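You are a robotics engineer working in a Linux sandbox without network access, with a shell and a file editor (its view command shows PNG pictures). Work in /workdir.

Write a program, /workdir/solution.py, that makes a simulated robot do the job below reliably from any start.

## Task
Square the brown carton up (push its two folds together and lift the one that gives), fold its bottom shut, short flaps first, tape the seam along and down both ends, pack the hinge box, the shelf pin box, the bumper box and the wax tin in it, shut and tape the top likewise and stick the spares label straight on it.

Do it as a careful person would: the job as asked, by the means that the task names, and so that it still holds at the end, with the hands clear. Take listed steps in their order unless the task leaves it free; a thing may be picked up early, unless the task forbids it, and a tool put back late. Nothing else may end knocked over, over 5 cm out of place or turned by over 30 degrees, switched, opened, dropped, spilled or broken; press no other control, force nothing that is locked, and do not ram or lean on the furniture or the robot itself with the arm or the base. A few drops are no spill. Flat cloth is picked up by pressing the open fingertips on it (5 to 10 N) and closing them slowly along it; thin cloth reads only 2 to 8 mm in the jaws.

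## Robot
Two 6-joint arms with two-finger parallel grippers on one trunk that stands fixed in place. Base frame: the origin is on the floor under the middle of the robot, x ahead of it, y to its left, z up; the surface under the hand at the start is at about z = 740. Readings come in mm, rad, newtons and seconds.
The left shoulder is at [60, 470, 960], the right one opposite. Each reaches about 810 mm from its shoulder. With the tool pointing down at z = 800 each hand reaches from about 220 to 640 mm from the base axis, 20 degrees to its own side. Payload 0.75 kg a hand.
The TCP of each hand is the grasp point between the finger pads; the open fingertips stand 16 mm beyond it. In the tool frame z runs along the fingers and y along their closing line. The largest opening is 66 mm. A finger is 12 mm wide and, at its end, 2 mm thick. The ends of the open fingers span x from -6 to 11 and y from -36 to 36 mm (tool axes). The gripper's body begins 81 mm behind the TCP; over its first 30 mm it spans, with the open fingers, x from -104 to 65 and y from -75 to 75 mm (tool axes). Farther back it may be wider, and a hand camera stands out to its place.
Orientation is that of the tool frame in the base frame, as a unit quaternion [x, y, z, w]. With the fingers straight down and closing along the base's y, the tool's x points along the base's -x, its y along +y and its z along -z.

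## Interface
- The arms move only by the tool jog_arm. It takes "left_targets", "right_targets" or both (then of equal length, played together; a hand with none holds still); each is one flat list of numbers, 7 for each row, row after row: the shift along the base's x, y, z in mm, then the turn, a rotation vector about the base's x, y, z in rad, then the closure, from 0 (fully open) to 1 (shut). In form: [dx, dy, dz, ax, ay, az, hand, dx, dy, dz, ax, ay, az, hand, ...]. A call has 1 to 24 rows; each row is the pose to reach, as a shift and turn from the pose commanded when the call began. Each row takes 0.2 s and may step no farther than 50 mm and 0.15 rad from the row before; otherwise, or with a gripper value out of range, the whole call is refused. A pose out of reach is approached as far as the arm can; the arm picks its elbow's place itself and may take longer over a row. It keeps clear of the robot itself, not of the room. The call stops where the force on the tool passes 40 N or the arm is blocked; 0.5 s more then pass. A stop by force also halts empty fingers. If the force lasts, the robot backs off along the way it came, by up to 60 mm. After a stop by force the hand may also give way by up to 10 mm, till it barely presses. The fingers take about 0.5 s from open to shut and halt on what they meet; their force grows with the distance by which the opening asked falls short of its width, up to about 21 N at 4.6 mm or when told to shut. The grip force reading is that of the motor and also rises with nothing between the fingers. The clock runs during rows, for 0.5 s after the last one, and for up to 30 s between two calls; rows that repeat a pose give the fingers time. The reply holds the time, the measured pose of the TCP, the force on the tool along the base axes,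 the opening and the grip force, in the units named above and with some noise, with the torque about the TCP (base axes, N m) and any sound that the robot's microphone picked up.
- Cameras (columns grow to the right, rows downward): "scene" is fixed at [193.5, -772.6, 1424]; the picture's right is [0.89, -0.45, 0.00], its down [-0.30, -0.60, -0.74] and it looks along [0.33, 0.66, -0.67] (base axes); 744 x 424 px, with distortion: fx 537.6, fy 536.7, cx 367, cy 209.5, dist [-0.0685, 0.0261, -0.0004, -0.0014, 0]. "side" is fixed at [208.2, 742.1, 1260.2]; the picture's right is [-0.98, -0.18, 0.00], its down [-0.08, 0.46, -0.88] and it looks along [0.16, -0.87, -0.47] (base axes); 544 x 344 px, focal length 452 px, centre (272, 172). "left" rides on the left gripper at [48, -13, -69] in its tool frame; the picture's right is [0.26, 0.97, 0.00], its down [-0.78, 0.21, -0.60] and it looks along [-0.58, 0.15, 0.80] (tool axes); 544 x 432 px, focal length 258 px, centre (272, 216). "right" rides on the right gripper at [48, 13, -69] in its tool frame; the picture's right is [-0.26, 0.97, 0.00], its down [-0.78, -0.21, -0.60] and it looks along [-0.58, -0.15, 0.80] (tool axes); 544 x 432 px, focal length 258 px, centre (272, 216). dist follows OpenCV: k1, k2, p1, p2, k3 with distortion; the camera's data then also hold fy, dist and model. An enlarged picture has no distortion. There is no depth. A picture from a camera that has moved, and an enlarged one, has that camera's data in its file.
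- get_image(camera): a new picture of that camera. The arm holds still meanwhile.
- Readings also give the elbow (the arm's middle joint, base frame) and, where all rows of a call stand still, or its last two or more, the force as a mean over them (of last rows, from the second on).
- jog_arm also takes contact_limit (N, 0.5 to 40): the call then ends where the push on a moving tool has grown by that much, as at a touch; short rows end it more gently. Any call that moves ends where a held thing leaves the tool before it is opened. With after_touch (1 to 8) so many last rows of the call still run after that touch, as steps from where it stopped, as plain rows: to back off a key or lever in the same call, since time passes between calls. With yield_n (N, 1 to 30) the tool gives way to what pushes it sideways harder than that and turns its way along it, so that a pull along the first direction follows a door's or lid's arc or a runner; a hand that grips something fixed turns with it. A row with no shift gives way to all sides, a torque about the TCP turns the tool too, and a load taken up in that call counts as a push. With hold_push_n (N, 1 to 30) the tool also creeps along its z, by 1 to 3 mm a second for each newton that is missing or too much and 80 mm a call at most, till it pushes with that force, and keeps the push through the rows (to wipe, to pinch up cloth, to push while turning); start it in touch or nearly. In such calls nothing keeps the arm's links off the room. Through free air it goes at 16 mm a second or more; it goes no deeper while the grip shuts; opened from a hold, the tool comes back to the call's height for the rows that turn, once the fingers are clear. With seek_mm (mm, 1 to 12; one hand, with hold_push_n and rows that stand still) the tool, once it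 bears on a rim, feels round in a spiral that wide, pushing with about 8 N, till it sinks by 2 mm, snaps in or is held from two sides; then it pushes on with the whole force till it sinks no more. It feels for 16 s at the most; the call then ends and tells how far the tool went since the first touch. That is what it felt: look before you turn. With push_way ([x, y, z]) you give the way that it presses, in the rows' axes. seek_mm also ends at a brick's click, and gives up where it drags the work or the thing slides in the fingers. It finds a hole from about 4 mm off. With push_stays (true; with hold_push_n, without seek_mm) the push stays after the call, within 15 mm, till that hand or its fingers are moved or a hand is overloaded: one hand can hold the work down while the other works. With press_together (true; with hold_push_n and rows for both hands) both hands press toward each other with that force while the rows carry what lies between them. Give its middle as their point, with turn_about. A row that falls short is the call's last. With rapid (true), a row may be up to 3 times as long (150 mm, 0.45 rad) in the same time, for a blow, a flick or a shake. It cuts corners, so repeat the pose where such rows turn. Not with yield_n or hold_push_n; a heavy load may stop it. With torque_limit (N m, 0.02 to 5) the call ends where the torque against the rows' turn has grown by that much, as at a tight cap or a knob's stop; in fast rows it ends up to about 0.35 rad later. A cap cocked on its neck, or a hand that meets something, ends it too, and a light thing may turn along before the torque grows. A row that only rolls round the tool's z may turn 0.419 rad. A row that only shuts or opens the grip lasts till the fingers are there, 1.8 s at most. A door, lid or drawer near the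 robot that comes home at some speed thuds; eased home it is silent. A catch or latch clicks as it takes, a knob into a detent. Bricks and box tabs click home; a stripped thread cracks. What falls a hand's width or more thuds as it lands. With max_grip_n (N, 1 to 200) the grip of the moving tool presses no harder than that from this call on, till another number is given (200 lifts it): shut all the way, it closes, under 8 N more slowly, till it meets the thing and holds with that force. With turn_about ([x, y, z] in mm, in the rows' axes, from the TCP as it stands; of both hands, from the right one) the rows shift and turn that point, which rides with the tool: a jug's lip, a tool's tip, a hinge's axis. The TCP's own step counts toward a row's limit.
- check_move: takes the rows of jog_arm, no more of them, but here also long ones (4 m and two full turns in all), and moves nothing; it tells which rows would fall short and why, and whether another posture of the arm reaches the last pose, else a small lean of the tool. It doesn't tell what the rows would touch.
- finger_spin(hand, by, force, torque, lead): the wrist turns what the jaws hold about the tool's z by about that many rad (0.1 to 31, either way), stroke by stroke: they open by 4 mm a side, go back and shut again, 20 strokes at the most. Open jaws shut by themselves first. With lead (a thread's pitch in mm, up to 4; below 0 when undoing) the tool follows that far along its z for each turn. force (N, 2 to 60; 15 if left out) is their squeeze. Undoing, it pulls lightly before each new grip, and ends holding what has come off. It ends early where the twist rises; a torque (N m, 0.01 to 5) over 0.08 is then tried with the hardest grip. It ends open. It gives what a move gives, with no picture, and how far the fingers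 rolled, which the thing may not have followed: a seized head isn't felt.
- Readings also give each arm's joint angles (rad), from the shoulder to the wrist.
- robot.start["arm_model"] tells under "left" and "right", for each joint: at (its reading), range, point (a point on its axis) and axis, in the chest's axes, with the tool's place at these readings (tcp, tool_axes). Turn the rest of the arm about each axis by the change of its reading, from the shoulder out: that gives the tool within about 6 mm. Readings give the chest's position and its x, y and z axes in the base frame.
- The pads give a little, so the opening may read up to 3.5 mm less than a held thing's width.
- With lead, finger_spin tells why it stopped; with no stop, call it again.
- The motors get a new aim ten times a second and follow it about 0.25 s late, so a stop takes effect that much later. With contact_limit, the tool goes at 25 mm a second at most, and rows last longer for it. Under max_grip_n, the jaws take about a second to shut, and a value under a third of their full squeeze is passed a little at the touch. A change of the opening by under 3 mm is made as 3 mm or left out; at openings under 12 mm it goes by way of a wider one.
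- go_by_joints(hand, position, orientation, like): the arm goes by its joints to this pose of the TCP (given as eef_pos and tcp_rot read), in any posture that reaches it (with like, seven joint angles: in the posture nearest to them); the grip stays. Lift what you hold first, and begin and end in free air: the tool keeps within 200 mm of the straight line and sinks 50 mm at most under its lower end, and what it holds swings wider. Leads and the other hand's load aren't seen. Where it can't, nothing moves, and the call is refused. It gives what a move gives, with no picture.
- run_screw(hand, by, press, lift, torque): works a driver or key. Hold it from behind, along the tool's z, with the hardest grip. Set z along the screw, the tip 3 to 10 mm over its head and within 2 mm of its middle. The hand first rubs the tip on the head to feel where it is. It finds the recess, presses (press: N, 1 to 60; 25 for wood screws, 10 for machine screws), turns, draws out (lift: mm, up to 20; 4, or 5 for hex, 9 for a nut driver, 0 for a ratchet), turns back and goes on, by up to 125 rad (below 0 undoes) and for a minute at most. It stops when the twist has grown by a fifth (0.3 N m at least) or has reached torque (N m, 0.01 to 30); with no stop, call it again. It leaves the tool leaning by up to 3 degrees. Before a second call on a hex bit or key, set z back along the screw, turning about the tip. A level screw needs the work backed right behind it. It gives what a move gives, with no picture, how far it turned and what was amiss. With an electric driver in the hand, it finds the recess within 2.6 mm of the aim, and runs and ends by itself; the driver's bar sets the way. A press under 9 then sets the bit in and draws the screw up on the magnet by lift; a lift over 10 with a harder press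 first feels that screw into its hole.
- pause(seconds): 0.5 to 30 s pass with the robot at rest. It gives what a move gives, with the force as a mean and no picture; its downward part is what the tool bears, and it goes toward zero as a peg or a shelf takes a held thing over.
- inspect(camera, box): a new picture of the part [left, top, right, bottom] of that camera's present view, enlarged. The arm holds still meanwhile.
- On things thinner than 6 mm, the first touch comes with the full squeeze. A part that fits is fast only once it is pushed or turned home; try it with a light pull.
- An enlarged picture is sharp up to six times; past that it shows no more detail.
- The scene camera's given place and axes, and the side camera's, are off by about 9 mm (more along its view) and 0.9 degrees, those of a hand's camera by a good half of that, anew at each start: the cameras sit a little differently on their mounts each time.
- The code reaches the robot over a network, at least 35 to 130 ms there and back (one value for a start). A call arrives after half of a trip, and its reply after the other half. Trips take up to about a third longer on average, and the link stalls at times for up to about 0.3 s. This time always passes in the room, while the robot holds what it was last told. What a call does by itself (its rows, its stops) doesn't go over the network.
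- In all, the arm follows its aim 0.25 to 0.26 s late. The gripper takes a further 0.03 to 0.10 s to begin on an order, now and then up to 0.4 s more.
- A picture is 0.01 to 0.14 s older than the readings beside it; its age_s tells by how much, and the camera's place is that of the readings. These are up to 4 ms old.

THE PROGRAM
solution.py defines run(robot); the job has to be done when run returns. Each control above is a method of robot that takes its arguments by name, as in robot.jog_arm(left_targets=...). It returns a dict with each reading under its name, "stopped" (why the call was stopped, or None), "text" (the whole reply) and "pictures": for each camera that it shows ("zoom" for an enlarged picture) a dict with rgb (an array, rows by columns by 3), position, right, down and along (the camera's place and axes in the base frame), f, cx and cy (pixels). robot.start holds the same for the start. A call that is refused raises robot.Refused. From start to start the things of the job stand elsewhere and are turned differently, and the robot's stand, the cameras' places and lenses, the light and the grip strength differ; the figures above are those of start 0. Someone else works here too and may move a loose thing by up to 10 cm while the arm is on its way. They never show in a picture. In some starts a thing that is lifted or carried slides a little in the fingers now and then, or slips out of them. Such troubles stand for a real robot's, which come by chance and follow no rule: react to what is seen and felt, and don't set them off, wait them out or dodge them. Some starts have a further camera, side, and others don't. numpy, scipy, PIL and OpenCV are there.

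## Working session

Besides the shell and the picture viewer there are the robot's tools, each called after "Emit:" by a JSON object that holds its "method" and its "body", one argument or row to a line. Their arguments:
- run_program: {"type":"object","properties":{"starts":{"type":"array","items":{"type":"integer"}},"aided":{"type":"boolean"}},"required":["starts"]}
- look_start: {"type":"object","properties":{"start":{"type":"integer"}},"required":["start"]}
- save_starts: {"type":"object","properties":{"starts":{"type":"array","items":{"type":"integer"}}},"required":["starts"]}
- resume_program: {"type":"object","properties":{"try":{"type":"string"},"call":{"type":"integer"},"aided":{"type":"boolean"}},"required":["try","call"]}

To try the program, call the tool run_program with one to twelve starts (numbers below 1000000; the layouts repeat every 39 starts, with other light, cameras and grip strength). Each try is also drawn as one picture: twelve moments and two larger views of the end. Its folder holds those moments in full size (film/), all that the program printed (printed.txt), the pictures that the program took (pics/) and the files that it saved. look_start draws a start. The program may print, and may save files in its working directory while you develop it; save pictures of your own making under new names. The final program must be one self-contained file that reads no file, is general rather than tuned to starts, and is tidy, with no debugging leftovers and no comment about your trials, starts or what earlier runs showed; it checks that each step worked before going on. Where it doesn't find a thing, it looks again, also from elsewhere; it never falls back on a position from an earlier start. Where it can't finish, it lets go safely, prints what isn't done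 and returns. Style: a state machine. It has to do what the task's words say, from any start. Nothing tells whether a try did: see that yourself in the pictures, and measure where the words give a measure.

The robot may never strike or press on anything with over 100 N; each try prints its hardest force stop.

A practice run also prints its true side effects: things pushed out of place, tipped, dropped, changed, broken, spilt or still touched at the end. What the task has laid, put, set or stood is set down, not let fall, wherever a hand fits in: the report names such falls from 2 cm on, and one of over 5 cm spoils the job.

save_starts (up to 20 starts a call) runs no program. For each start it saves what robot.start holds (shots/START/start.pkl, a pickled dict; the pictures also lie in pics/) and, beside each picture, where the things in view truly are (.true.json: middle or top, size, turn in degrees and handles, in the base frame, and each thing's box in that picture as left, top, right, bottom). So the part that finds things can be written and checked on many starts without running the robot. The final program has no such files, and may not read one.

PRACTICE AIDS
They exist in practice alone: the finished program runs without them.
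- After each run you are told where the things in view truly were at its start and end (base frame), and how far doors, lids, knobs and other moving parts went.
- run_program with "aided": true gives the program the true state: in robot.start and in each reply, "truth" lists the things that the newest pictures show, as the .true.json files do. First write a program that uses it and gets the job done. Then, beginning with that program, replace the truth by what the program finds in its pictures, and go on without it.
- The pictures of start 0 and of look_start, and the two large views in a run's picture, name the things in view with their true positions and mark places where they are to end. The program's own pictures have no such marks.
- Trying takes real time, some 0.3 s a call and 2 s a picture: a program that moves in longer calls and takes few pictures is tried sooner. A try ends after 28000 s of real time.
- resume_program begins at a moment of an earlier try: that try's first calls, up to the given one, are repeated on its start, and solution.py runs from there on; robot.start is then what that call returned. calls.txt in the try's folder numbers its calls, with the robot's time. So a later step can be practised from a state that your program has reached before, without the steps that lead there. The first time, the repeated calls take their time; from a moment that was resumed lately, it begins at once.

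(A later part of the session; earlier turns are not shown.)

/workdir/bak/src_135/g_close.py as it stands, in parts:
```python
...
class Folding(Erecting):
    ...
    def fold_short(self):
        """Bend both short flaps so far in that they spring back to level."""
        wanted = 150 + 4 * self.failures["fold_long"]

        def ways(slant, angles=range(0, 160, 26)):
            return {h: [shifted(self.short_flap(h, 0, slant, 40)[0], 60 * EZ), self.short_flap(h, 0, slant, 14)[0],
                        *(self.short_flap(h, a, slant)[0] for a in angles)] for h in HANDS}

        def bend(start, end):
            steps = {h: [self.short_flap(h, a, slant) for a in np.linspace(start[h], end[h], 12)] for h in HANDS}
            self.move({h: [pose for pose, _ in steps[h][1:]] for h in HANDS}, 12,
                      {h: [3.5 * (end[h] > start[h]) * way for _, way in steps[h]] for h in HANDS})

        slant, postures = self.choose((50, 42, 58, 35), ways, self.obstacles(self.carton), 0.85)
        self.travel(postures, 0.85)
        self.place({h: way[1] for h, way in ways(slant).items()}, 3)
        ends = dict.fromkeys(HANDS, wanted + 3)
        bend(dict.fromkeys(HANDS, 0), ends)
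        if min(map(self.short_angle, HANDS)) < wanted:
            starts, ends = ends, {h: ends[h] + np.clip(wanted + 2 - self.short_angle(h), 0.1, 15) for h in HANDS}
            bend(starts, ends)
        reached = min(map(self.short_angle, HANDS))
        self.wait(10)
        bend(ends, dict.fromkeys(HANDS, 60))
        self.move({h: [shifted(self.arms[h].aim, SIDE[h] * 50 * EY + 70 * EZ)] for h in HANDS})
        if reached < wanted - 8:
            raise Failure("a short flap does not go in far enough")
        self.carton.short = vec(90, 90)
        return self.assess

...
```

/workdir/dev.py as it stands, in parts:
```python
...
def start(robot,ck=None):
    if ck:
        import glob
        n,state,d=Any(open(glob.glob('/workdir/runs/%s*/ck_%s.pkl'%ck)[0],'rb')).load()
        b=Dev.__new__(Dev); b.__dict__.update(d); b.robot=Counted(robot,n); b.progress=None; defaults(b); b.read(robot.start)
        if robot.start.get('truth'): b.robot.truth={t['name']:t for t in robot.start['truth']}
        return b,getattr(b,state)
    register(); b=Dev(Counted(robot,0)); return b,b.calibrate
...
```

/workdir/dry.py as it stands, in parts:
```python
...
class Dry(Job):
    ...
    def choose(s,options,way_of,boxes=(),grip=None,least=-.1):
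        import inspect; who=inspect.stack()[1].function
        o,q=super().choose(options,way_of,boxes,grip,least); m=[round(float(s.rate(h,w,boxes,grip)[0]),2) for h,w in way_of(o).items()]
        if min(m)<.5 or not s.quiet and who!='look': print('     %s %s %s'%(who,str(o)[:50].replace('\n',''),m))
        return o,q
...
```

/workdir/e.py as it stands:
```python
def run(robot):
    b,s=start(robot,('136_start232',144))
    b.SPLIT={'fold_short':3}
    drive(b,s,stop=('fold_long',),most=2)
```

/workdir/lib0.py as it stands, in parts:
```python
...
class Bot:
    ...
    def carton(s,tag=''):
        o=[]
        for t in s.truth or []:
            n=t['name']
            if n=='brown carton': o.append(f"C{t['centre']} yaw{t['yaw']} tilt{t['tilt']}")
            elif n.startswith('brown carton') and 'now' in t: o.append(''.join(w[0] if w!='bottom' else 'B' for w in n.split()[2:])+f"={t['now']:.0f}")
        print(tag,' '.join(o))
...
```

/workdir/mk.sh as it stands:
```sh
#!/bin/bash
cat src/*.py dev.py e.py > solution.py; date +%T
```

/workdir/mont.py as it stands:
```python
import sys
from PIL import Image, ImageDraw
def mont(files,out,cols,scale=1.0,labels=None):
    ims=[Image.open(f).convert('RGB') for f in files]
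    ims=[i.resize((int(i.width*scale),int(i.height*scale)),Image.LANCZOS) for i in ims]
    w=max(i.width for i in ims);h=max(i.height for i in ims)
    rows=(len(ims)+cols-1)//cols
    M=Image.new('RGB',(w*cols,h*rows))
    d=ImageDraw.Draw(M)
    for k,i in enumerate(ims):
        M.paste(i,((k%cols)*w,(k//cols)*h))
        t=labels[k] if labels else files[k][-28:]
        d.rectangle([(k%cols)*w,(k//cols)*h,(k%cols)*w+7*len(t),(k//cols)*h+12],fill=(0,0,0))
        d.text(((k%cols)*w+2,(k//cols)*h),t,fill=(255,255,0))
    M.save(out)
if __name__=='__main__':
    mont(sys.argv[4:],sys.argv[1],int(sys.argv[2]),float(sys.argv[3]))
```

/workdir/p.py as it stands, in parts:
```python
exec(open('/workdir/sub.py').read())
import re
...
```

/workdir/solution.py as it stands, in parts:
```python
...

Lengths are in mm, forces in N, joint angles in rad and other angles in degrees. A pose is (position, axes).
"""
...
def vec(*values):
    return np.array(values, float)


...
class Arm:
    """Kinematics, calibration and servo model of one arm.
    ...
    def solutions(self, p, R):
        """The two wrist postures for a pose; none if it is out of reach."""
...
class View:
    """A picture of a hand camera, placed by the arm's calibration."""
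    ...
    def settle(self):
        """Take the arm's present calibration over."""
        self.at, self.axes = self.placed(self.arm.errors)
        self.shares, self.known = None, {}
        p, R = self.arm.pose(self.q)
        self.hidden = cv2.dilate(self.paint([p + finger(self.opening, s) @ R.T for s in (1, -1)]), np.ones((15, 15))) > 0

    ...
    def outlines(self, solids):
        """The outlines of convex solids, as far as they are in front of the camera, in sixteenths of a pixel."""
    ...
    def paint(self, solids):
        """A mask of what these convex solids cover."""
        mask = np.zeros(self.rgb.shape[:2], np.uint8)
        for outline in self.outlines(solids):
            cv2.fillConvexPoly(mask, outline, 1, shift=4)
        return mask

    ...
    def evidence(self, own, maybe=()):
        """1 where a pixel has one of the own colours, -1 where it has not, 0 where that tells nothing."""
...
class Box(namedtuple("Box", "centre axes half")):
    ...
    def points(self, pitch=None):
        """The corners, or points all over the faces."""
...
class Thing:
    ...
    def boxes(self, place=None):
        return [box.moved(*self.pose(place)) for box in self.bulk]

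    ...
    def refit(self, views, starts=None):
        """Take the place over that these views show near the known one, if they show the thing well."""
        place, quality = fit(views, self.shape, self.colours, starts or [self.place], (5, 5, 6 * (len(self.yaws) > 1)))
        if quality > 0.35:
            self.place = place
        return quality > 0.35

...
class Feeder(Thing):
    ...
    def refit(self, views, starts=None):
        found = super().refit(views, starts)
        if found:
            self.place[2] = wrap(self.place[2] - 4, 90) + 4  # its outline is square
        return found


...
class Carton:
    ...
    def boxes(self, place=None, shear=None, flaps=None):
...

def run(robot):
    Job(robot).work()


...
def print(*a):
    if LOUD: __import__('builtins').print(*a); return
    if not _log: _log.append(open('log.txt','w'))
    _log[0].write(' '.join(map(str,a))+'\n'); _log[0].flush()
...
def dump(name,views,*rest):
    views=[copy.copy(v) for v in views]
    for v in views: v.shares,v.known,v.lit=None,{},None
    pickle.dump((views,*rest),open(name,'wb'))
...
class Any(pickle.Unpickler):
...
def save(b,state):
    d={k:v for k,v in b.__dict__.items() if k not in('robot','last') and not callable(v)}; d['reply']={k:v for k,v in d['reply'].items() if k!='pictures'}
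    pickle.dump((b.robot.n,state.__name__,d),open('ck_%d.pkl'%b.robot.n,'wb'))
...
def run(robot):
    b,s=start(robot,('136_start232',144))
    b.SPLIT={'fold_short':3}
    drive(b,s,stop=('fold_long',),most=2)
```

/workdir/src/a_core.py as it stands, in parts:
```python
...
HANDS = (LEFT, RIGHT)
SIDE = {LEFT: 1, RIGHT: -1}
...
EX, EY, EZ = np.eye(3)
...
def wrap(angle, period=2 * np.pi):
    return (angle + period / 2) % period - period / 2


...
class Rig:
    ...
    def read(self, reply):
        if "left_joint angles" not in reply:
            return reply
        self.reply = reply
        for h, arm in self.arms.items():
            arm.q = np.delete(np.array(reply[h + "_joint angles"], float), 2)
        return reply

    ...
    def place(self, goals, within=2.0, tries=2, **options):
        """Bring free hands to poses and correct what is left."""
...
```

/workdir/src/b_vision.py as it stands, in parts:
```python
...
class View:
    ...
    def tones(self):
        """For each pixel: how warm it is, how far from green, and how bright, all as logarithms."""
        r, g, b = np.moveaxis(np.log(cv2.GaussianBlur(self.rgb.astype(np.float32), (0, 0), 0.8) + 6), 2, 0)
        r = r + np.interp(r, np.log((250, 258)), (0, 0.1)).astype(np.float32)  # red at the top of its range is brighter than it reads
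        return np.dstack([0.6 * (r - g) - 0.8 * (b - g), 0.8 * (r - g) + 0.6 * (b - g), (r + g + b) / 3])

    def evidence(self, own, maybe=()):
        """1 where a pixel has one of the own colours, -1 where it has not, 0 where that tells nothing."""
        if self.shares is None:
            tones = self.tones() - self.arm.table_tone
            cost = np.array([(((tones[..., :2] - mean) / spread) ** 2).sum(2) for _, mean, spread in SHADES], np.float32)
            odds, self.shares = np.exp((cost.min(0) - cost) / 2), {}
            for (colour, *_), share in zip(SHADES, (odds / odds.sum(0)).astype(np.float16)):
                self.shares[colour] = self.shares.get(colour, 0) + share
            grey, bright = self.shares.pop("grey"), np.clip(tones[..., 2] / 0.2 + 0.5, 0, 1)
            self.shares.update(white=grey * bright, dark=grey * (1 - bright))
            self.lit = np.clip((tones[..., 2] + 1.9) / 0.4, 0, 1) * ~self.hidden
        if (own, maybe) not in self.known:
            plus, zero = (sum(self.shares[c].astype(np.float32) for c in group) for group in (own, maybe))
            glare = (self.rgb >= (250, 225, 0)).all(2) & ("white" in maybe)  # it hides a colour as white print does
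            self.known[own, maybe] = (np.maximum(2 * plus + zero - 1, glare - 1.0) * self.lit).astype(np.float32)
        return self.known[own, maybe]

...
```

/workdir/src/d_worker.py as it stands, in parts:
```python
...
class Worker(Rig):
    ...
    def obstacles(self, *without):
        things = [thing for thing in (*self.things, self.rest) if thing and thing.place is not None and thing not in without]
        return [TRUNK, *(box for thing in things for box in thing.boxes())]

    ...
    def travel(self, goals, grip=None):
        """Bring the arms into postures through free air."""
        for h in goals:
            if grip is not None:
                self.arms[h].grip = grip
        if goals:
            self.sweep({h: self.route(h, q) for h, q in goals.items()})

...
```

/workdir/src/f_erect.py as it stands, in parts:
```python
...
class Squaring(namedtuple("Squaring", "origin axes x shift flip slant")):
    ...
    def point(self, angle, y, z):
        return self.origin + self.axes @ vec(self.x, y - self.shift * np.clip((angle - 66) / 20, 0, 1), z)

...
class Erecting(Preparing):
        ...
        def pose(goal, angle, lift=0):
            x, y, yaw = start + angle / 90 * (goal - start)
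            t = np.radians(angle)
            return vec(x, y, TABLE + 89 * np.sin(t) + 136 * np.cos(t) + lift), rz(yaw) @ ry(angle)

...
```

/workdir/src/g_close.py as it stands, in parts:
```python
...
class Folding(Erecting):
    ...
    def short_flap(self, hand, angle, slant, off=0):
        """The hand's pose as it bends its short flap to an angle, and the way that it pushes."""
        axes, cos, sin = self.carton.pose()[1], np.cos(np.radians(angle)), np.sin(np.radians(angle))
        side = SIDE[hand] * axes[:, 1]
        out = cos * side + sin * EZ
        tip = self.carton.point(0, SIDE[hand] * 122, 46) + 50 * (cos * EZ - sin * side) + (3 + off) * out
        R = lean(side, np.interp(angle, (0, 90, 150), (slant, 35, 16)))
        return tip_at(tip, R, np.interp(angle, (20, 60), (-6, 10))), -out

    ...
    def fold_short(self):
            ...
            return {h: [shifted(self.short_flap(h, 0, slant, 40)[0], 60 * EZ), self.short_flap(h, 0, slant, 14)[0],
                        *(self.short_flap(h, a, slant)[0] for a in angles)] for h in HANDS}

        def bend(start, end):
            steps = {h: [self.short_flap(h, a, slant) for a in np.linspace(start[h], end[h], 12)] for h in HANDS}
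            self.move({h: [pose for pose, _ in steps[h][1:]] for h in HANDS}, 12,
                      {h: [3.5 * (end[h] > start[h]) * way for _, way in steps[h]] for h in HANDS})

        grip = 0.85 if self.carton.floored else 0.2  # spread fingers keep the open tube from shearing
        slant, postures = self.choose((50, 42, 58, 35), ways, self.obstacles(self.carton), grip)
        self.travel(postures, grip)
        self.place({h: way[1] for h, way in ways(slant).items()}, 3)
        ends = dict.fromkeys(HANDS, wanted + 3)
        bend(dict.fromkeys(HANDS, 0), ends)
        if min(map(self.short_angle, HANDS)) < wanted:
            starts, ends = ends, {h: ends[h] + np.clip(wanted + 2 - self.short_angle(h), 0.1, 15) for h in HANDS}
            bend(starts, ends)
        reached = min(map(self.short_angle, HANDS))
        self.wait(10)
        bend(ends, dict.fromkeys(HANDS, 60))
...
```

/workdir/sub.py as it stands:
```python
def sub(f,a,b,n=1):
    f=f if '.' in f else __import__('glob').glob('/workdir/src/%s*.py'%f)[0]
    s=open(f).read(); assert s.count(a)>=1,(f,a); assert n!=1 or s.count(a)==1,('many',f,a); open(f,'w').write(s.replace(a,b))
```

```bash
cd /workdir && python3 - <<'E'
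exec(open('/workdir/sub.py').read())
sub('g_',"""        grip = 0.85 if self.carton.floored else 0.2  # spread fingers keep the open tube from shearing
        slant, postures = self.choose((50, 42, 58, 35), ways, self.obstacles(self.carton), grip)
        self.travel(postures, grip)
""","""        slant, postures = self.choose((50, 42, 58, 35), ways, self.obstacles(self.carton), 0.85)
        self.travel(postures, 0.85)
""")
sub('g_',"""        tip = self.carton.point(0, SIDE[hand] * 122, 46) + 50 * (cos * EZ - sin * side) + (3 + off) * out
""","""        reach = np.interp(angle, (45, 105), (75, 50))  # a hard push, near the crease, would buckle the open tube
        tip = self.carton.point(0, SIDE[hand] * 122, 46) + reach * (cos * EZ - sin * side) + (3 + off) * out
""")
sub('g_',"""        def bend(start, end):
            steps = {h: [self.short_flap(h, a, slant) for a in np.linspace(start[h], end[h], 12)] for h in HANDS}
""","""        def bend(start, end):
            steps = {h: [self.short_flap(h, a, slant) for a in np.linspace(start[h], end[h], 12)] for h in HANDS}
""")
E
./mk.sh
```

```text
01:52:57
```

Emit:
{"method": "resume_program", "body": {
  "try": "136_start232",
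  "call": 144,
  "aided": true
}}

```text
start 232: the program ran to its end; ended at 360 s after 24 calls; force stops 0; side effects: none; picture: runs/140_start232/film.png
truly, at the start (base frame, mm): brown carton middle [389.0, -163.0, 742.0], turned -74.0 degrees; hinge box middle [395.0, 38.0, 760.0], turned 8.0 degrees; brown carton inside top [346.0, -176.0, 828.0], turned -74.0 degrees; shelf pin box middle [496.0, 252.0, 755.0], turned 64.0 degrees; bumper box middle [376.0, 273.0, 752.0], turned 58.0 degrees; wax tin middle [336.0, 144.0, 757.0], turned -144.0 degrees; spares label middle [594.0, 147.0, 815.0], turned -82.0 degrees; brown carton left bottom flap middle [293.0, -155.0, 749.0], turned to 0.0 degrees (shut 90.0, open 0.0); brown carton left wall middle [379.0, -129.0, 749.0], turned to 2.0 degrees (shut 90.0, open 0.0); brown carton front bottom flap middle [299.0, -190.0, 742.0], turned to 0.0 degrees (shut 90.0, open 0.0); brown carton left top flap middle [465.0, -104.0, 749.0], turned to 0.0 degrees (shut 90.0, open 0.0); brown carton front top flap middle [479.0, -136.0, 742.0], turned to 0.0 degrees (shut 90.0, open 0.0); brown carton back bottom flap middle [347.0, -352.0, 752.0], turned to 0.0 degrees (shut 90.0, open 0.0); brown carton back wall middle [437.0, -326.0, 752.0], turned to 178.0 degrees (shut 90.0, open 0.0); brown carton right bottom flap middle [361.0, -385.0, 745.0], turned to -0.0 degrees (shut 90.0, open 0.0); brown carton right wall middle [447.0, -360.0, 745.0], turned to 2.0 degrees (shut 90.0, open 0.0)
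truly, at the end (base frame, mm): brown carton middle [292.0, -160.0, 876.0], turned -86.0 degrees; hinge box middle [431.0, 151.0, 760.0], turned 0.0 degrees; brown carton inside top [378.0, -154.0, 921.0], turned -86.0 degrees; shelf pin box middle [496.0, 252.0, 755.0], turned 64.0 degrees; bumper box middle [376.0, 273.0, 752.0], turned 58.0 degrees; wax tin middle [336.0, 144.0, 757.0], turned -144.0 degrees; spares label middle [594.0, 147.0, 815.0], turned -82.0 degrees; brown carton left bottom flap middle [372.0, -78.0, 921.0], turned to 92.6 degrees (shut 90.0, open 0.0); brown carton right bottom flap middle [385.0, -235.0, 921.0], turned to 93.3 degrees (shut 90.0, open 0.0); brown carton front bottom flap middle [291.0, -160.0, 970.0], turned to -1.5 degrees (shut 90.0, open 0.0); brown carton left wall middle [370.0, -35.0, 876.0], turned to 87.8 degrees (shut 90.0, open 0.0); brown carton right wall middle [387.0, -278.0, 876.0], turned to 87.8 degrees (shut 90.0, open 0.0); brown carton back bottom flap middle [466.0, -154.0, 970.0], turned to -1.5 degrees (shut 90.0, open 0.0); brown carton back wall middle [465.0, -154.0, 876.0], turned to 92.2 degrees (shut 90.0, open 0.0); brown carton left top flap middle [370.0, -35.0, 787.0], turned to -0.0 degrees (shut 90.0, open 0.0); brown carton right top flap middle [387.0, -278.0, 787.0], turned to 0.0 degrees (shut 90.0, open 0.0)
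truly, parts that move: brown carton left bottom flap turns from 90 (shut) to 0 (open) degrees: 0 at the start, 0 to 151.8 on the way, 92.6 at the end; brown carton left wall turns from 90 (shut) to 0 (open) degrees: 2 at the start, 2 to 87.8 on the way, 87.8 at the end; brown carton front bottom flap turns from 90 (shut) to 0 (open) degrees: 0 at the start, -2.6 to 1 on the way, -1.5 at the end; brown carton left top flap turns from 90 (shut) to 0 (open) degrees: 0 at the start, 0 to 0 on the way, -0 at the end; brown carton front top flap turns from 90 (shut) to 0 (open) degrees: 0 at the start, 0 to 0 on the way, 0 at the end; brown carton back bottom flap turns from 90 (shut) to 0 (open) degrees: 0 at the start, -3.7 to 0.7 on the way, -1.5 at the end; brown carton back wall turns from 90 (shut) to 0 (open) degrees: 178 at the start, 92.2 to 178 on the way, 92.2 at the end; brown carton right bottom flap turns from 90 (shut) to 0 (open) degrees: -0 at the start, -0 to 153 on the way, 93.3 at the end
```

```bash
cd /workdir && cut -c1-170 runs/140_start232/log.txt; cut -c1-165 runs/140_start232/trace.txt
```

```text
== #144 t=0 cpu 0 fold_short
== #165 t=358 cpu 0 assess
  #168 seen [ 379. -154.    6.] sh 88 [90. 90.] [-2. -2.] 0 | true c[378, -156, 876] y4.0 lBf=93 lw=88 rBf=93
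#144 fold_short l[345,59,1137] F[-3,4,-2] o66 r[347,-356,1133] F[5,0,4] o66  
#145 fold_short l[354,26,1088] e[1,-1,-2] F[6,-8,3] o9 r[366,-342,1086] e[-1,-3,-1] F[2,0,2] o10 c[380, -158, 876] y-0.7 lw=84 hinge[431,151,760] y0 t0
#146 fold_short l[375,26,1061] e[1,-1,-2] F[5,-7,1] o9 r[383,-338,1063] e[-1,-2,0] F[0,1,2] o10 c[380, -158, 876] y-0.7 lw=84 hinge[431,151,760] y0 t0
#147 fold_short l[374,1,1005] e[-1,0,2] F[2,-1,2] o9 r[384,-310,1001] e[1,-1,-2] F[0,-1,2] o10 c[380, -158, 876] y-0.7 lw=84 hinge[431,151,760] y0 t0
#148 fold_short l[376,-29,1000] e[0,2,-2] F[-5,11,-1] o9 r[381,-277,1000] e[-1,0,-2] F[0,-3,-2] o10 c[379, -156, 876] y4.2 lBf=11 lw=84 rBf=12 hinge[431,151,760] y0 
#149 fold_short l[381,-55,992] e[5,6,-4] F[-6,14,-1] o9 r[382,-252,996] e[1,-4,-1] F[-4,-8,0] o10 c[379, -156, 876] y4.2 lBf=33 lw=84 rBf=32 hinge[431,151,760] y0 t0
#150 fold_short l[385,-77,979] e[8,7,-3] F[-6,15,0] o9 r[383,-231,980] e[2,-7,-2] F[-5,-8,1] o10 c[381, -158, 876] y4.2 lBf=53 lw=86 rBf=54 hinge[431,151,760] y0 t0
#151 fold_short l[387,-85,966] e[9,5,8] F[-1,5,5] o9 r[382,-220,963] e[2,-1,4] F[-1,-4,8] o10 c[382, -158, 876] y4.0 bBf=-4 fBf=-3 lBf=68 lw=87 rBf=72 hinge[431,151,
#152 fold_short l[382,-84,940] e[4,1,3] F[-5,6,3] o9 r[379,-218,939] e[-2,5,2] F[1,2,5] o10 c[380, -156, 876] y4.0 lBf=93 lw=88 rBf=94 hinge[431,151,760] y0 t0
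#153 fold_short l[380,-77,918] e[3,0,4] F[-7,9,1] o9 r[382,-230,917] e[1,1,3] F[-3,-1,3] o10 c[379, -156, 876] y4.2 lBf=121 lw=88 rBf=122 hinge[431,151,760] y0 t0
#154 fold_short l[379,-61,900] e[3,1,3] F[-7,7,1] o9 r[383,-244,900] e[1,1,3] F[-2,2,3] o10 c[379, -156, 876] y4.2 lBf=150 lw=88 rBf=149 hinge[431,151,760] y0 t0
#155 fold_short l[380,-62,899] e[3,1,2] F[2,-3,3] o9 r[384,-244,900] e[2,2,4] F[1,4,4] o10 c[379, -156, 876] y4.2 lBf=151 lw=88 rBf=149 hinge[431,151,760] y0 t0
#156 fold_short l[380,-61,899] e[3,1,2] F[-8,9,0] o9 r[382,-245,898] e[0,2,2] F[0,3,4] o10 c[379, -156, 876] y4.2 lBf=151 lw=88 rBf=151 hinge[431,151,760] y0 t0
#157 fold_short l[379,-62,899] e[2,0,2] F[2,-4,3] o9 r[381,-246,897] e[-1,1,1] F[1,5,4] o10 c[379, -156, 876] y4.2 lBf=151 lw=88 rBf=153 hinge[431,151,760] y0 t0
#158 fold_short l[379,-62,899] e[2,0,2] F[1,-4,3] o9 r[381,-246,897] e[0,2,1] F[2,5,3] o10 c[379, -156, 876] y4.2 lBf=151 lw=88 rBf=153 hinge[431,151,760] y0 t0
#159 fold_short l[379,-62,898] F[1,-3,2] o9 r[381,-246,897] F[1,4,4] o10 c[379, -156, 876] y4.2 lBf=152 lw=88 rBf=153 hinge[431,151,760] y0 t0
#160 fold_short l[374,-79,910] e[-3,-3,-3] F[8,-14,1] o9 r[379,-229,914] e[-2,4,2] F[4,4,0] o10 c[378, -156, 876] y4.0 lBf=128 lw=88 rBf=125 hinge[431,151,760] y0 t0
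#161 fold_short l[376,-85,929] e[-2,-2,-4] F[8,-13,1] o9 r[379,-224,933] e[-2,2,1] F[5,4,-1] o10 c[378, -156, 876] y4.0 lBf=106 lw=88 rBf=102 hinge[431,151,760] y0 t
#162 fold_short l[376,-90,953] e[-1,-1,-5] F[9,-13,1] o9 r[380,-217,958] e[-1,1,1] F[0,0,-3] o10 c[378, -156, 876] y4.0 lBf=93 lw=88 rBf=93 hinge[431,151,760] y0 t0
#163 fold_short l[377,-89,972] e[-1,-1,-5] F[7,-11,0] o9 r[380,-220,979] e[-1,1,1] F[0,1,-4] o10 c[378, -156, 876] y4.0 lBf=93 lw=88 rBf=93 hinge[431,151,760] y0 t0
#164 fold_short l[378,-39,1043] e[1,-1,-4] F[6,-10,2] o9 r[379,-271,1048] e[-2,-1,0] F[0,1,-3] o10 c[378, -156, 876] y4.0 lBf=93 lw=88 rBf=93 hinge[431,151,760] y0 t
#165 fold_short l[378,-38,1044] e[0,-1,-4] F[6,-8,2] o9 r[378,-271,1049] e[-2,-1,1] F[0,0,-4] o10 c[378, -156, 876] y4.0 lBf=93 lw=88 rBf=93 hinge[431,151,760] y0 t0
#166 assess l[342,56,1134] e[0,1,0] F[0,1,-4] o66 r[343,-359,1134] e[1,3,0] F[0,2,-3] o66 c[378, -156, 876] y4.0 lBf=93 lw=88 rBf=93 hinge[431,151,760] y0 t0
```

```bash
cd /workdir && cat > t_flap.py <<'E'
import sys,json,glob
sys.argv[:1]=['x']
exec(open('solution.py').read().replace('def run(robot)','def run_(robot)'))
from PIL import Image
def load(f): return Any(open(f,'rb')).load()
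def rebuild(like,png):
    d=json.load(open(png[:-4]+'.json')); d['rgb']=np.array(Image.open(png).convert('RGB')); d['position']=vec(*d['position'])
    axes=Rotation.from_matrix(np.column_stack([d[k] for k in ("right","down","along")])).as_matrix()
    R=axes@like.mount[1].T; p=d['position']-R@like.mount[0]
    arm=copy.copy(like.arm); n=Arm(arm.hand); arm.q=min(n.solutions(p,R),key=lambda q:np.abs(q-like.q).sum())
    return View(arm,d,66)
def show(views,c,table,name):
    o=[]
    for v in views:
        e=v.evidence(*c.COLOURS)*v.paint([table.top]); im=v.rgb.copy(); E=np.dstack([(127+127*e).astype(np.uint8)]*3)
        for ol in v.outlines([b.points() for b in c.boxes()]):
            for I in (im,E): cv2.polylines(I,[ol],True,(255,0,0),1,shift=4)
        o.append(np.hstack([im,E]))
    Image.fromarray(np.vstack(o)).save(name)
E
cat > t1.py <<'E'
exec(open('t_flap.py').read())
cases=[]
V,(c,f),table,_=load('runs/136_start228/see_545.pkl')
for v in V: v.settle()
W=[rebuild(v,'runs/135_start228/pics/%s.png'%n) for v,n in zip(V,('628_left','629_right'))]
cases.append(('228',W,copy.copy(c),table))
V2,(c2,f),table2,_=load('runs/136_start232/see_144.pkl')
for v in V2: v.settle()
for a,b_ in ((430,431),(467,468),(476,477),(527,528)):
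    W=[rebuild(v,'runs/135_start232/pics/%s.png'%n) for v,n in zip(V2,('%d_left'%a,'%d_right'%b_))]
    k=copy.copy(c); k.place=vec(382,-155,1); k.short=vec(0,0); k.long=vec(-50,-50); cases.append(('232_%d'%a,W,k,table2))
for n,W,k,t in cases:
    for v in W: v.shares,v.known,v.lit=None,{},None
    k0=copy.copy(k); k=copy.copy(k); m=k.refit(W,t); print(n,k0.long,'->',k.place,k.long,k.short,round(m,2)); show(W,k,t,'v/f_%s.png'%n)
    for v in W: v.shares,v.known,v.lit=None,{},None
pickle.dump(cases,open('v/flapcases.pkl','wb'))
E
python3 t1.py && python3 mont.py v/a.png 2 0.62 v/f_228.png v/f_232_467.png
```

```text
228 [-39.4 -39.4] -> [ 354.5 -157.5    4.2] [10.4 10.4] [90. 90.] 0.77
232_430 [-50. -50.] -> [ 382.  -155.5    1.2] [-6.5 -6.5] [0. 0.] 0.81
232_467 [-50. -50.] -> [ 382.5 -155.     1.5] [-4. -4.] [0. 0.] 0.79
232_476 [-50. -50.] -> [ 382.5 -155.5    1.5] [-4.5 -4.5] [0. 0.] 0.8
232_527 [-50. -50.] -> [ 382.  -155.5    1. ] [-9.5 -9.5] [0. 0.] 0.79
```

View /workdir/v/a.png

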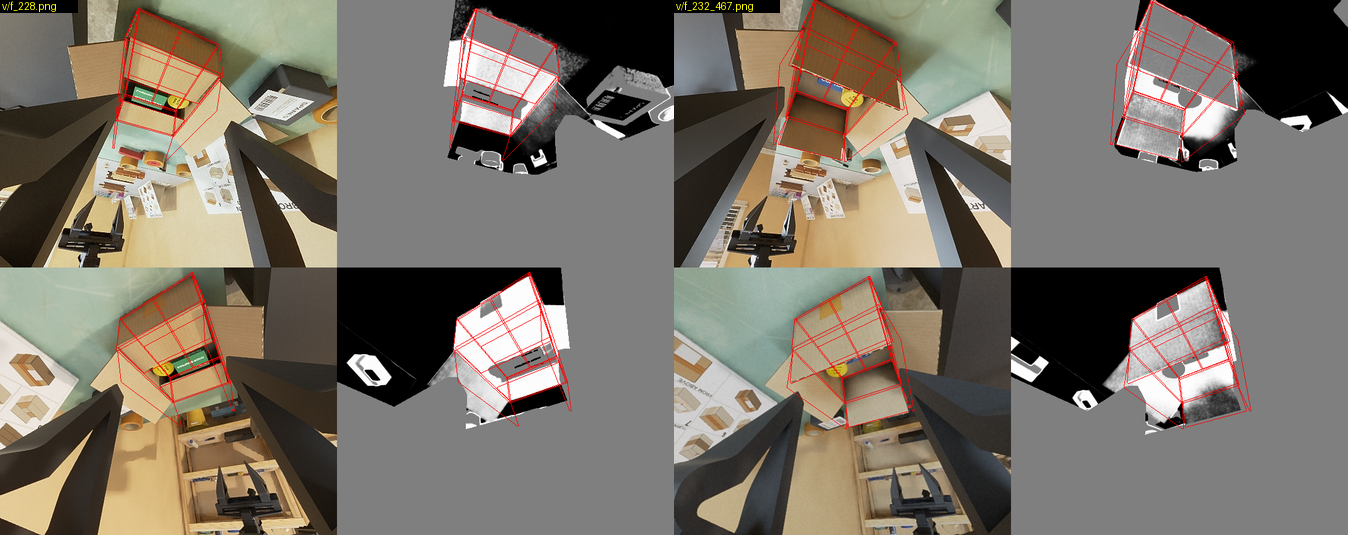

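```bash
cd /workdir && cat > t2.py <<'E'
exec(open('t_flap.py').read())
np.set_printoptions(precision=2)
for n,W,k,t in load('v/flapcases.pkl')[:3:2]:
    k.long=vec(-48,-48)
    for v in W:
        T=v.tones()-v.arm.table_tone; B=k.boxes()
        far=(v.paint([B[1].points()])>0)&~v.hidden&~(v.paint([b.points() for b in B[6:9]])>0)
        tab=(v.paint([t.top])>0)&~v.hidden&~(cv2.dilate(v.paint([b.points() for b in B]),np.ones((21,21)))>0)
        print(n,v.arm.hand,'table tone',v.arm.table_tone)
        for name,m in (('far',far),('table',tab)):
            b=T[...,2][m]
            for lo,hi in ((5,25),(40,60),(70,85),(90,99)):
                s=(b>=np.percentile(b,lo))&(b<=np.percentile(b,hi))
                print('   ',name,m.sum(),np.median(v.rgb[m][s],0),np.median(T[m][s],0))
E
python3 t2.py
```

```text
Traceback (most recent call last):
  File "/workdir/t2.py", line 6, in <module>
    T=v.tones()-v.arm.table_tone; B=k.boxes()
      ^^^^^^^
AttributeError: 'View' object has no attribute 'tones'
```

```bash
cd /workdir && sed -i "s#load('v/flapcases.pkl')#pickle.load(open('v/flapcases.pkl','rb'))#" t2.py && python3 t2.py
```

```text
228 left table tone [ 0.06 -0.18  5.19]
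    far 7173 [211. 196. 153.] [0.17 0.1  0.07]
    far 7173 [215. 202. 163.] [0.14 0.11 0.1 ]
    far 7173 [218. 205. 168.] [0.13 0.11 0.12]
    far 7173 [220. 209. 176.] [0.1  0.12 0.14]
    table 44342 [98. 96. 67.] [ 0.15  0.04 -0.65]
    table 44342 [161. 177. 146.] [ 0.03 -0.   -0.07]
    table 44342 [174. 188. 161.] [0.02 0.03 0.01]
    table 44342 [217. 218. 212.] [-0.06  0.16  0.19]
228 right table tone [ 0.09 -0.17  5.05]
    far 5753 [213. 185. 136.] [0.23 0.1  0.15]
    far 5753 [217. 191. 143.] [0.21 0.11 0.18]
    far 5753 [219. 193. 146.] [0.2  0.11 0.19]
    far 5753 [220. 196. 151.] [0.17 0.11 0.21]
    table 42191 [143. 153. 128.] [-0.01  0.02 -0.06]
    table 42191 [172. 188. 168.] [-0.06  0.04  0.15]
    table 42191 [178. 192. 173.] [-0.06  0.05  0.18]
    table 42191 [234. 228. 221.] [-0.05  0.18  0.4 ]
232_467 left table tone [ 0.04 -0.17  5.07]
    far 6328 [202. 175. 128.] [0.29 0.11 0.07]
    far 6328 [212. 192. 155.] [0.19 0.12 0.17]
    far 6328 [218. 200. 169.] [0.14 0.14 0.23]
    far 6328 [220. 203. 176.] [0.12 0.15 0.25]
    table 35822 [129. 133. 104.] [ 0.12 -0.02 -0.23]
    table 35822 [154. 171. 144.] [ 0.04 -0.01  0.01]
    table 35822 [159. 180. 161.] [-0.02  0.01  0.07]
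    table 35822 [231. 226. 222.] [-0.02  0.17  0.37]
232_467 right table tone [-0.   -0.17  4.95]
    far 6039 [174. 147. 109.] [0.33 0.13 0.04]
    far 6039 [179. 165. 134.] [0.2  0.12 0.15]
    far 6039 [190. 174. 142.] [0.21 0.12 0.21]
    far 6039 [194. 179. 149.] [0.19 0.13 0.24]
    table 40567 [135. 158. 144.] [-0.03  0.    0.08]
    table 40567 [148. 169. 156.] [-0.01  0.02  0.15]
    table 40567 [158. 180. 169.] [-0.03  0.04  0.22]
    table 40567 [205. 204. 204.] [0.01 0.17 0.4 ]
```

```bash
cd /workdir && cat > t_see.py <<'E'
import os; os.environ['OMP_NUM_THREADS']=os.environ['OPENBLAS_NUM_THREADS']='1'
import sys,re; tag=sys.argv[1]
exec(open('t_flap.py').read())
cv2.setNumThreads(1)
def one(f):
    try: V,(c,fo),t,s=load(f)
    except Exception as e: return None
    m=re.match(r'c\[(-?\d+), (-?\d+), (\d+)\] y(-?[\d.]+)',s)
    if not m or fo is not None and abs(int(m[3])-c.pose()[0][2])>15: return None
    for v in V: v.settle()
    k=copy.copy(c)
    try: mark=k.refit(V,t)
    except Exception as e: return None
    d=dict((a,int(b)) for a,b in re.findall(r'(\w+)=(-?\d+)',s)); e='t' if c.floored else 'B'
    L=[d[n] for n in ('b%sf'%e,'f%sf'%e) if n in d]
    kind='lying' if c.lying else 'shut' if c.long.min()>70 else 'flared' if c.long.max()<-20 else 'up'
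    return f,kind,k.place[0]-int(m[1]),k.place[1]-int(m[2]),wrap(k.place[2]-float(m[4]),180),k.long[0],k.long[1],np.mean(L) if L else np.nan,mark,(k.short!=c.short).any()
if __name__=='__main__':
    from multiprocessing import Pool
    F=[f for r in (117,119,123,125,136) for f in sorted(glob.glob('runs/%d_*/see_*.pkl'%r),key=lambda f:(f.split('/')[1],int(f.split('_')[-1][:-4])))][::2]
    with Pool(2) as p: R=[r for r in p.map(one,F,8) if r]
    pickle.dump(R,open('v/see_%s.pkl'%tag,'wb'))
    np.set_printoptions(precision=2)
    for kind in ('lying','up','flared','shut'):
        A=np.array([r[2:] for r in R if r[1]==kind],float); P=lambda x:np.nanpercentile(x,(0,2,10,50,90,98,100))
        print(kind,len(A),'xy',P(np.hypot(A[:,0],A[:,1]))[3:],'yaw',P(abs(A[:,2]))[3:],'\n   long',P(A[:,3]),P(A[:,4]),'\n   mark',P(A[:,6]),'short changed',A[:,7].sum())
E
time python3 t_see.py old
```

```text
lying 72 xy [ 3.18  7.47 10.13 14.16] yaw [0.33 0.72 1.38 1.55] 
   long [0. 0. 0. 0. 0. 0. 0.] [0. 0. 0. 0. 0. 0. 0.] 
   mark [0.85 0.88 0.89 0.93 0.96 0.97 0.97] short changed 0.0
up 62 xy [ 3.5   7.59 45.68 68.94] yaw [ 0.3   1.3  39.64 67.2 ] 
   long [-32.5   -3.56  -1.49   0.5    1.5    2.39   3.5 ] [-32.5   -3.56  -1.49   0.5    1.5    2.39   3.5 ] 
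   mark [0.44 0.74 0.9  0.94 0.96 0.97 0.97] short changed 2.0
flared 135 xy [ 2.55  6.88 12.42 75.12] yaw [ 0.3   1.    4.62 58.1 ] 
   long [-75.   -56.77 -48.8  -42.   -39.16 -33.36  22.5 ] [-75.   -56.77 -48.8  -42.   -39.16 -33.36  22.5 ] 
   mark [0.33 0.8  0.87 0.92 0.94 0.95 0.95] short changed 0.0
shut 299 xy [ 3.62  7.51 10.46 13.04] yaw [0.35 0.9  1.4  2.  ] 
   long [87.61 88.48 89.18 90.   90.   90.   90.  ] [89.5 90.  90.  90.  90.  90.  90. ] 
   mark [0.85 0.87 0.9  0.94 0.97 0.98 0.99] short changed 0.0
real	2m51.645s
user	5m28.342s
sys	0m5.166s
```

```bash
cd /workdir && grep -n '"card"\|"table"' src/*.py | cut -c1-200; python3 - <<'E'
exec(open('/workdir/sub.py').read())
sub('b_',"""            self.shares.update(white=grey * bright, dark=grey * (1 - bright))
""","""            pale = bright * np.clip((tones[..., :2] - (0.06, 0.05)) / (0.08, 0.04), 0, 1).prod(2)  # card in full light
            self.shares.update(white=grey * bright, dark=grey * (1 - bright),
                               card=self.shares["card"] + pale * (grey + self.shares["table"]))
""")
E
./mk.sh; python3 t1.py && python3 mont.py v/a.png 2 0.62 v/f_228.png v/f_232_467.png; python3 t_see.py new
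```

```text
src/b_vision.py:24:    ("table", (0.03, 0.0), (0.11, 0.04)), ("grey", (0.01, 0.165), (0.09, 0.04)), ("card", (0.35, 0.14), (0.09, 0.045)),
src/c_world.py:57:        votes = sum(view.from_above(np.maximum(view.evidence(("table",)), 0), grid) for view in views)
src/c_world.py:194:        super().__init__("flat carton", [wedge], (("card",), ("dark",)), [Box.spanning((-137, 137), (-206, 206), (0, 14))],
src/c_world.py:248:        handle, both = view.evidence(("red",), ("dark",)), view.evidence(("red", "tape"), ("dark", "card"))
src/c_world.py:271:    COLOURS = (("card",), ("dark", "tape", "yellow", "green", "blue", "red"))
01:58:08
228 [-39.4 -39.4] -> [ 354.5 -158.5    3.8] [-40.4 -40.4] [90. 90.] 0.93
232_430 [-50. -50.] -> [ 382.  -155.5    1. ] [-44. -44.] [0. 0.] 0.92
232_467 [-50. -50.] -> [ 381.5 -156.     1. ] [-45.5 -45.5] [0. 0.] 0.92
232_476 [-50. -50.] -> [ 382.  -156.     1.2] [-44.5 -44.5] [0. 0.] 0.92
232_527 [-50. -50.] -> [ 382. -155.    1.] [-46. -46.] [0. 0.] 0.92
lying 72 xy [ 3.18  7.53 10.13 12.5 ] yaw [0.29 0.7  1.02 1.53] 
   long [0. 0. 0. 0. 0. 0. 0.] [0. 0. 0. 0. 0. 0. 0.] 
   mark [0.82 0.87 0.88 0.92 0.95 0.96 0.97] short changed 0.0
up 62 xy [ 3.55  7.47 28.89 59.24] yaw [ 0.35  1.29 31.79 62.55] 
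   long [-29.5  -20.64  -2.     0.     1.     1.89   3.  ] [-29.5  -20.64  -2.     0.     1.     1.89   3.  ] 
   mark [0.61 0.83 0.9  0.94 0.96 0.97 0.97] short changed 3.0
flared 135 xy [ 2.69  6.58 10.06 66.31] yaw [ 0.35  1.    3.94 50.1 ] 
   long [-58.5  -52.92 -47.8  -43.43 -40.08 -35.08  -5.  ] [-58.5  -52.92 -47.8  -43.43 -40.08 -35.08  -5.  ] 
   mark [0.48 0.88 0.91 0.93 0.95 0.95 0.96] short changed 2.0
shut 299 xy [ 3.62  7.63 10.29 13.04] yaw [0.3  0.8  1.15 2.  ] 
   long [87.37 88.52 89.18 90.   90.   90.   90.  ] [88. 90. 90. 90. 90. 90. 90.] 
   mark [0.86 0.87 0.9  0.94 0.97 0.98 0.98] short changed 0.0
```

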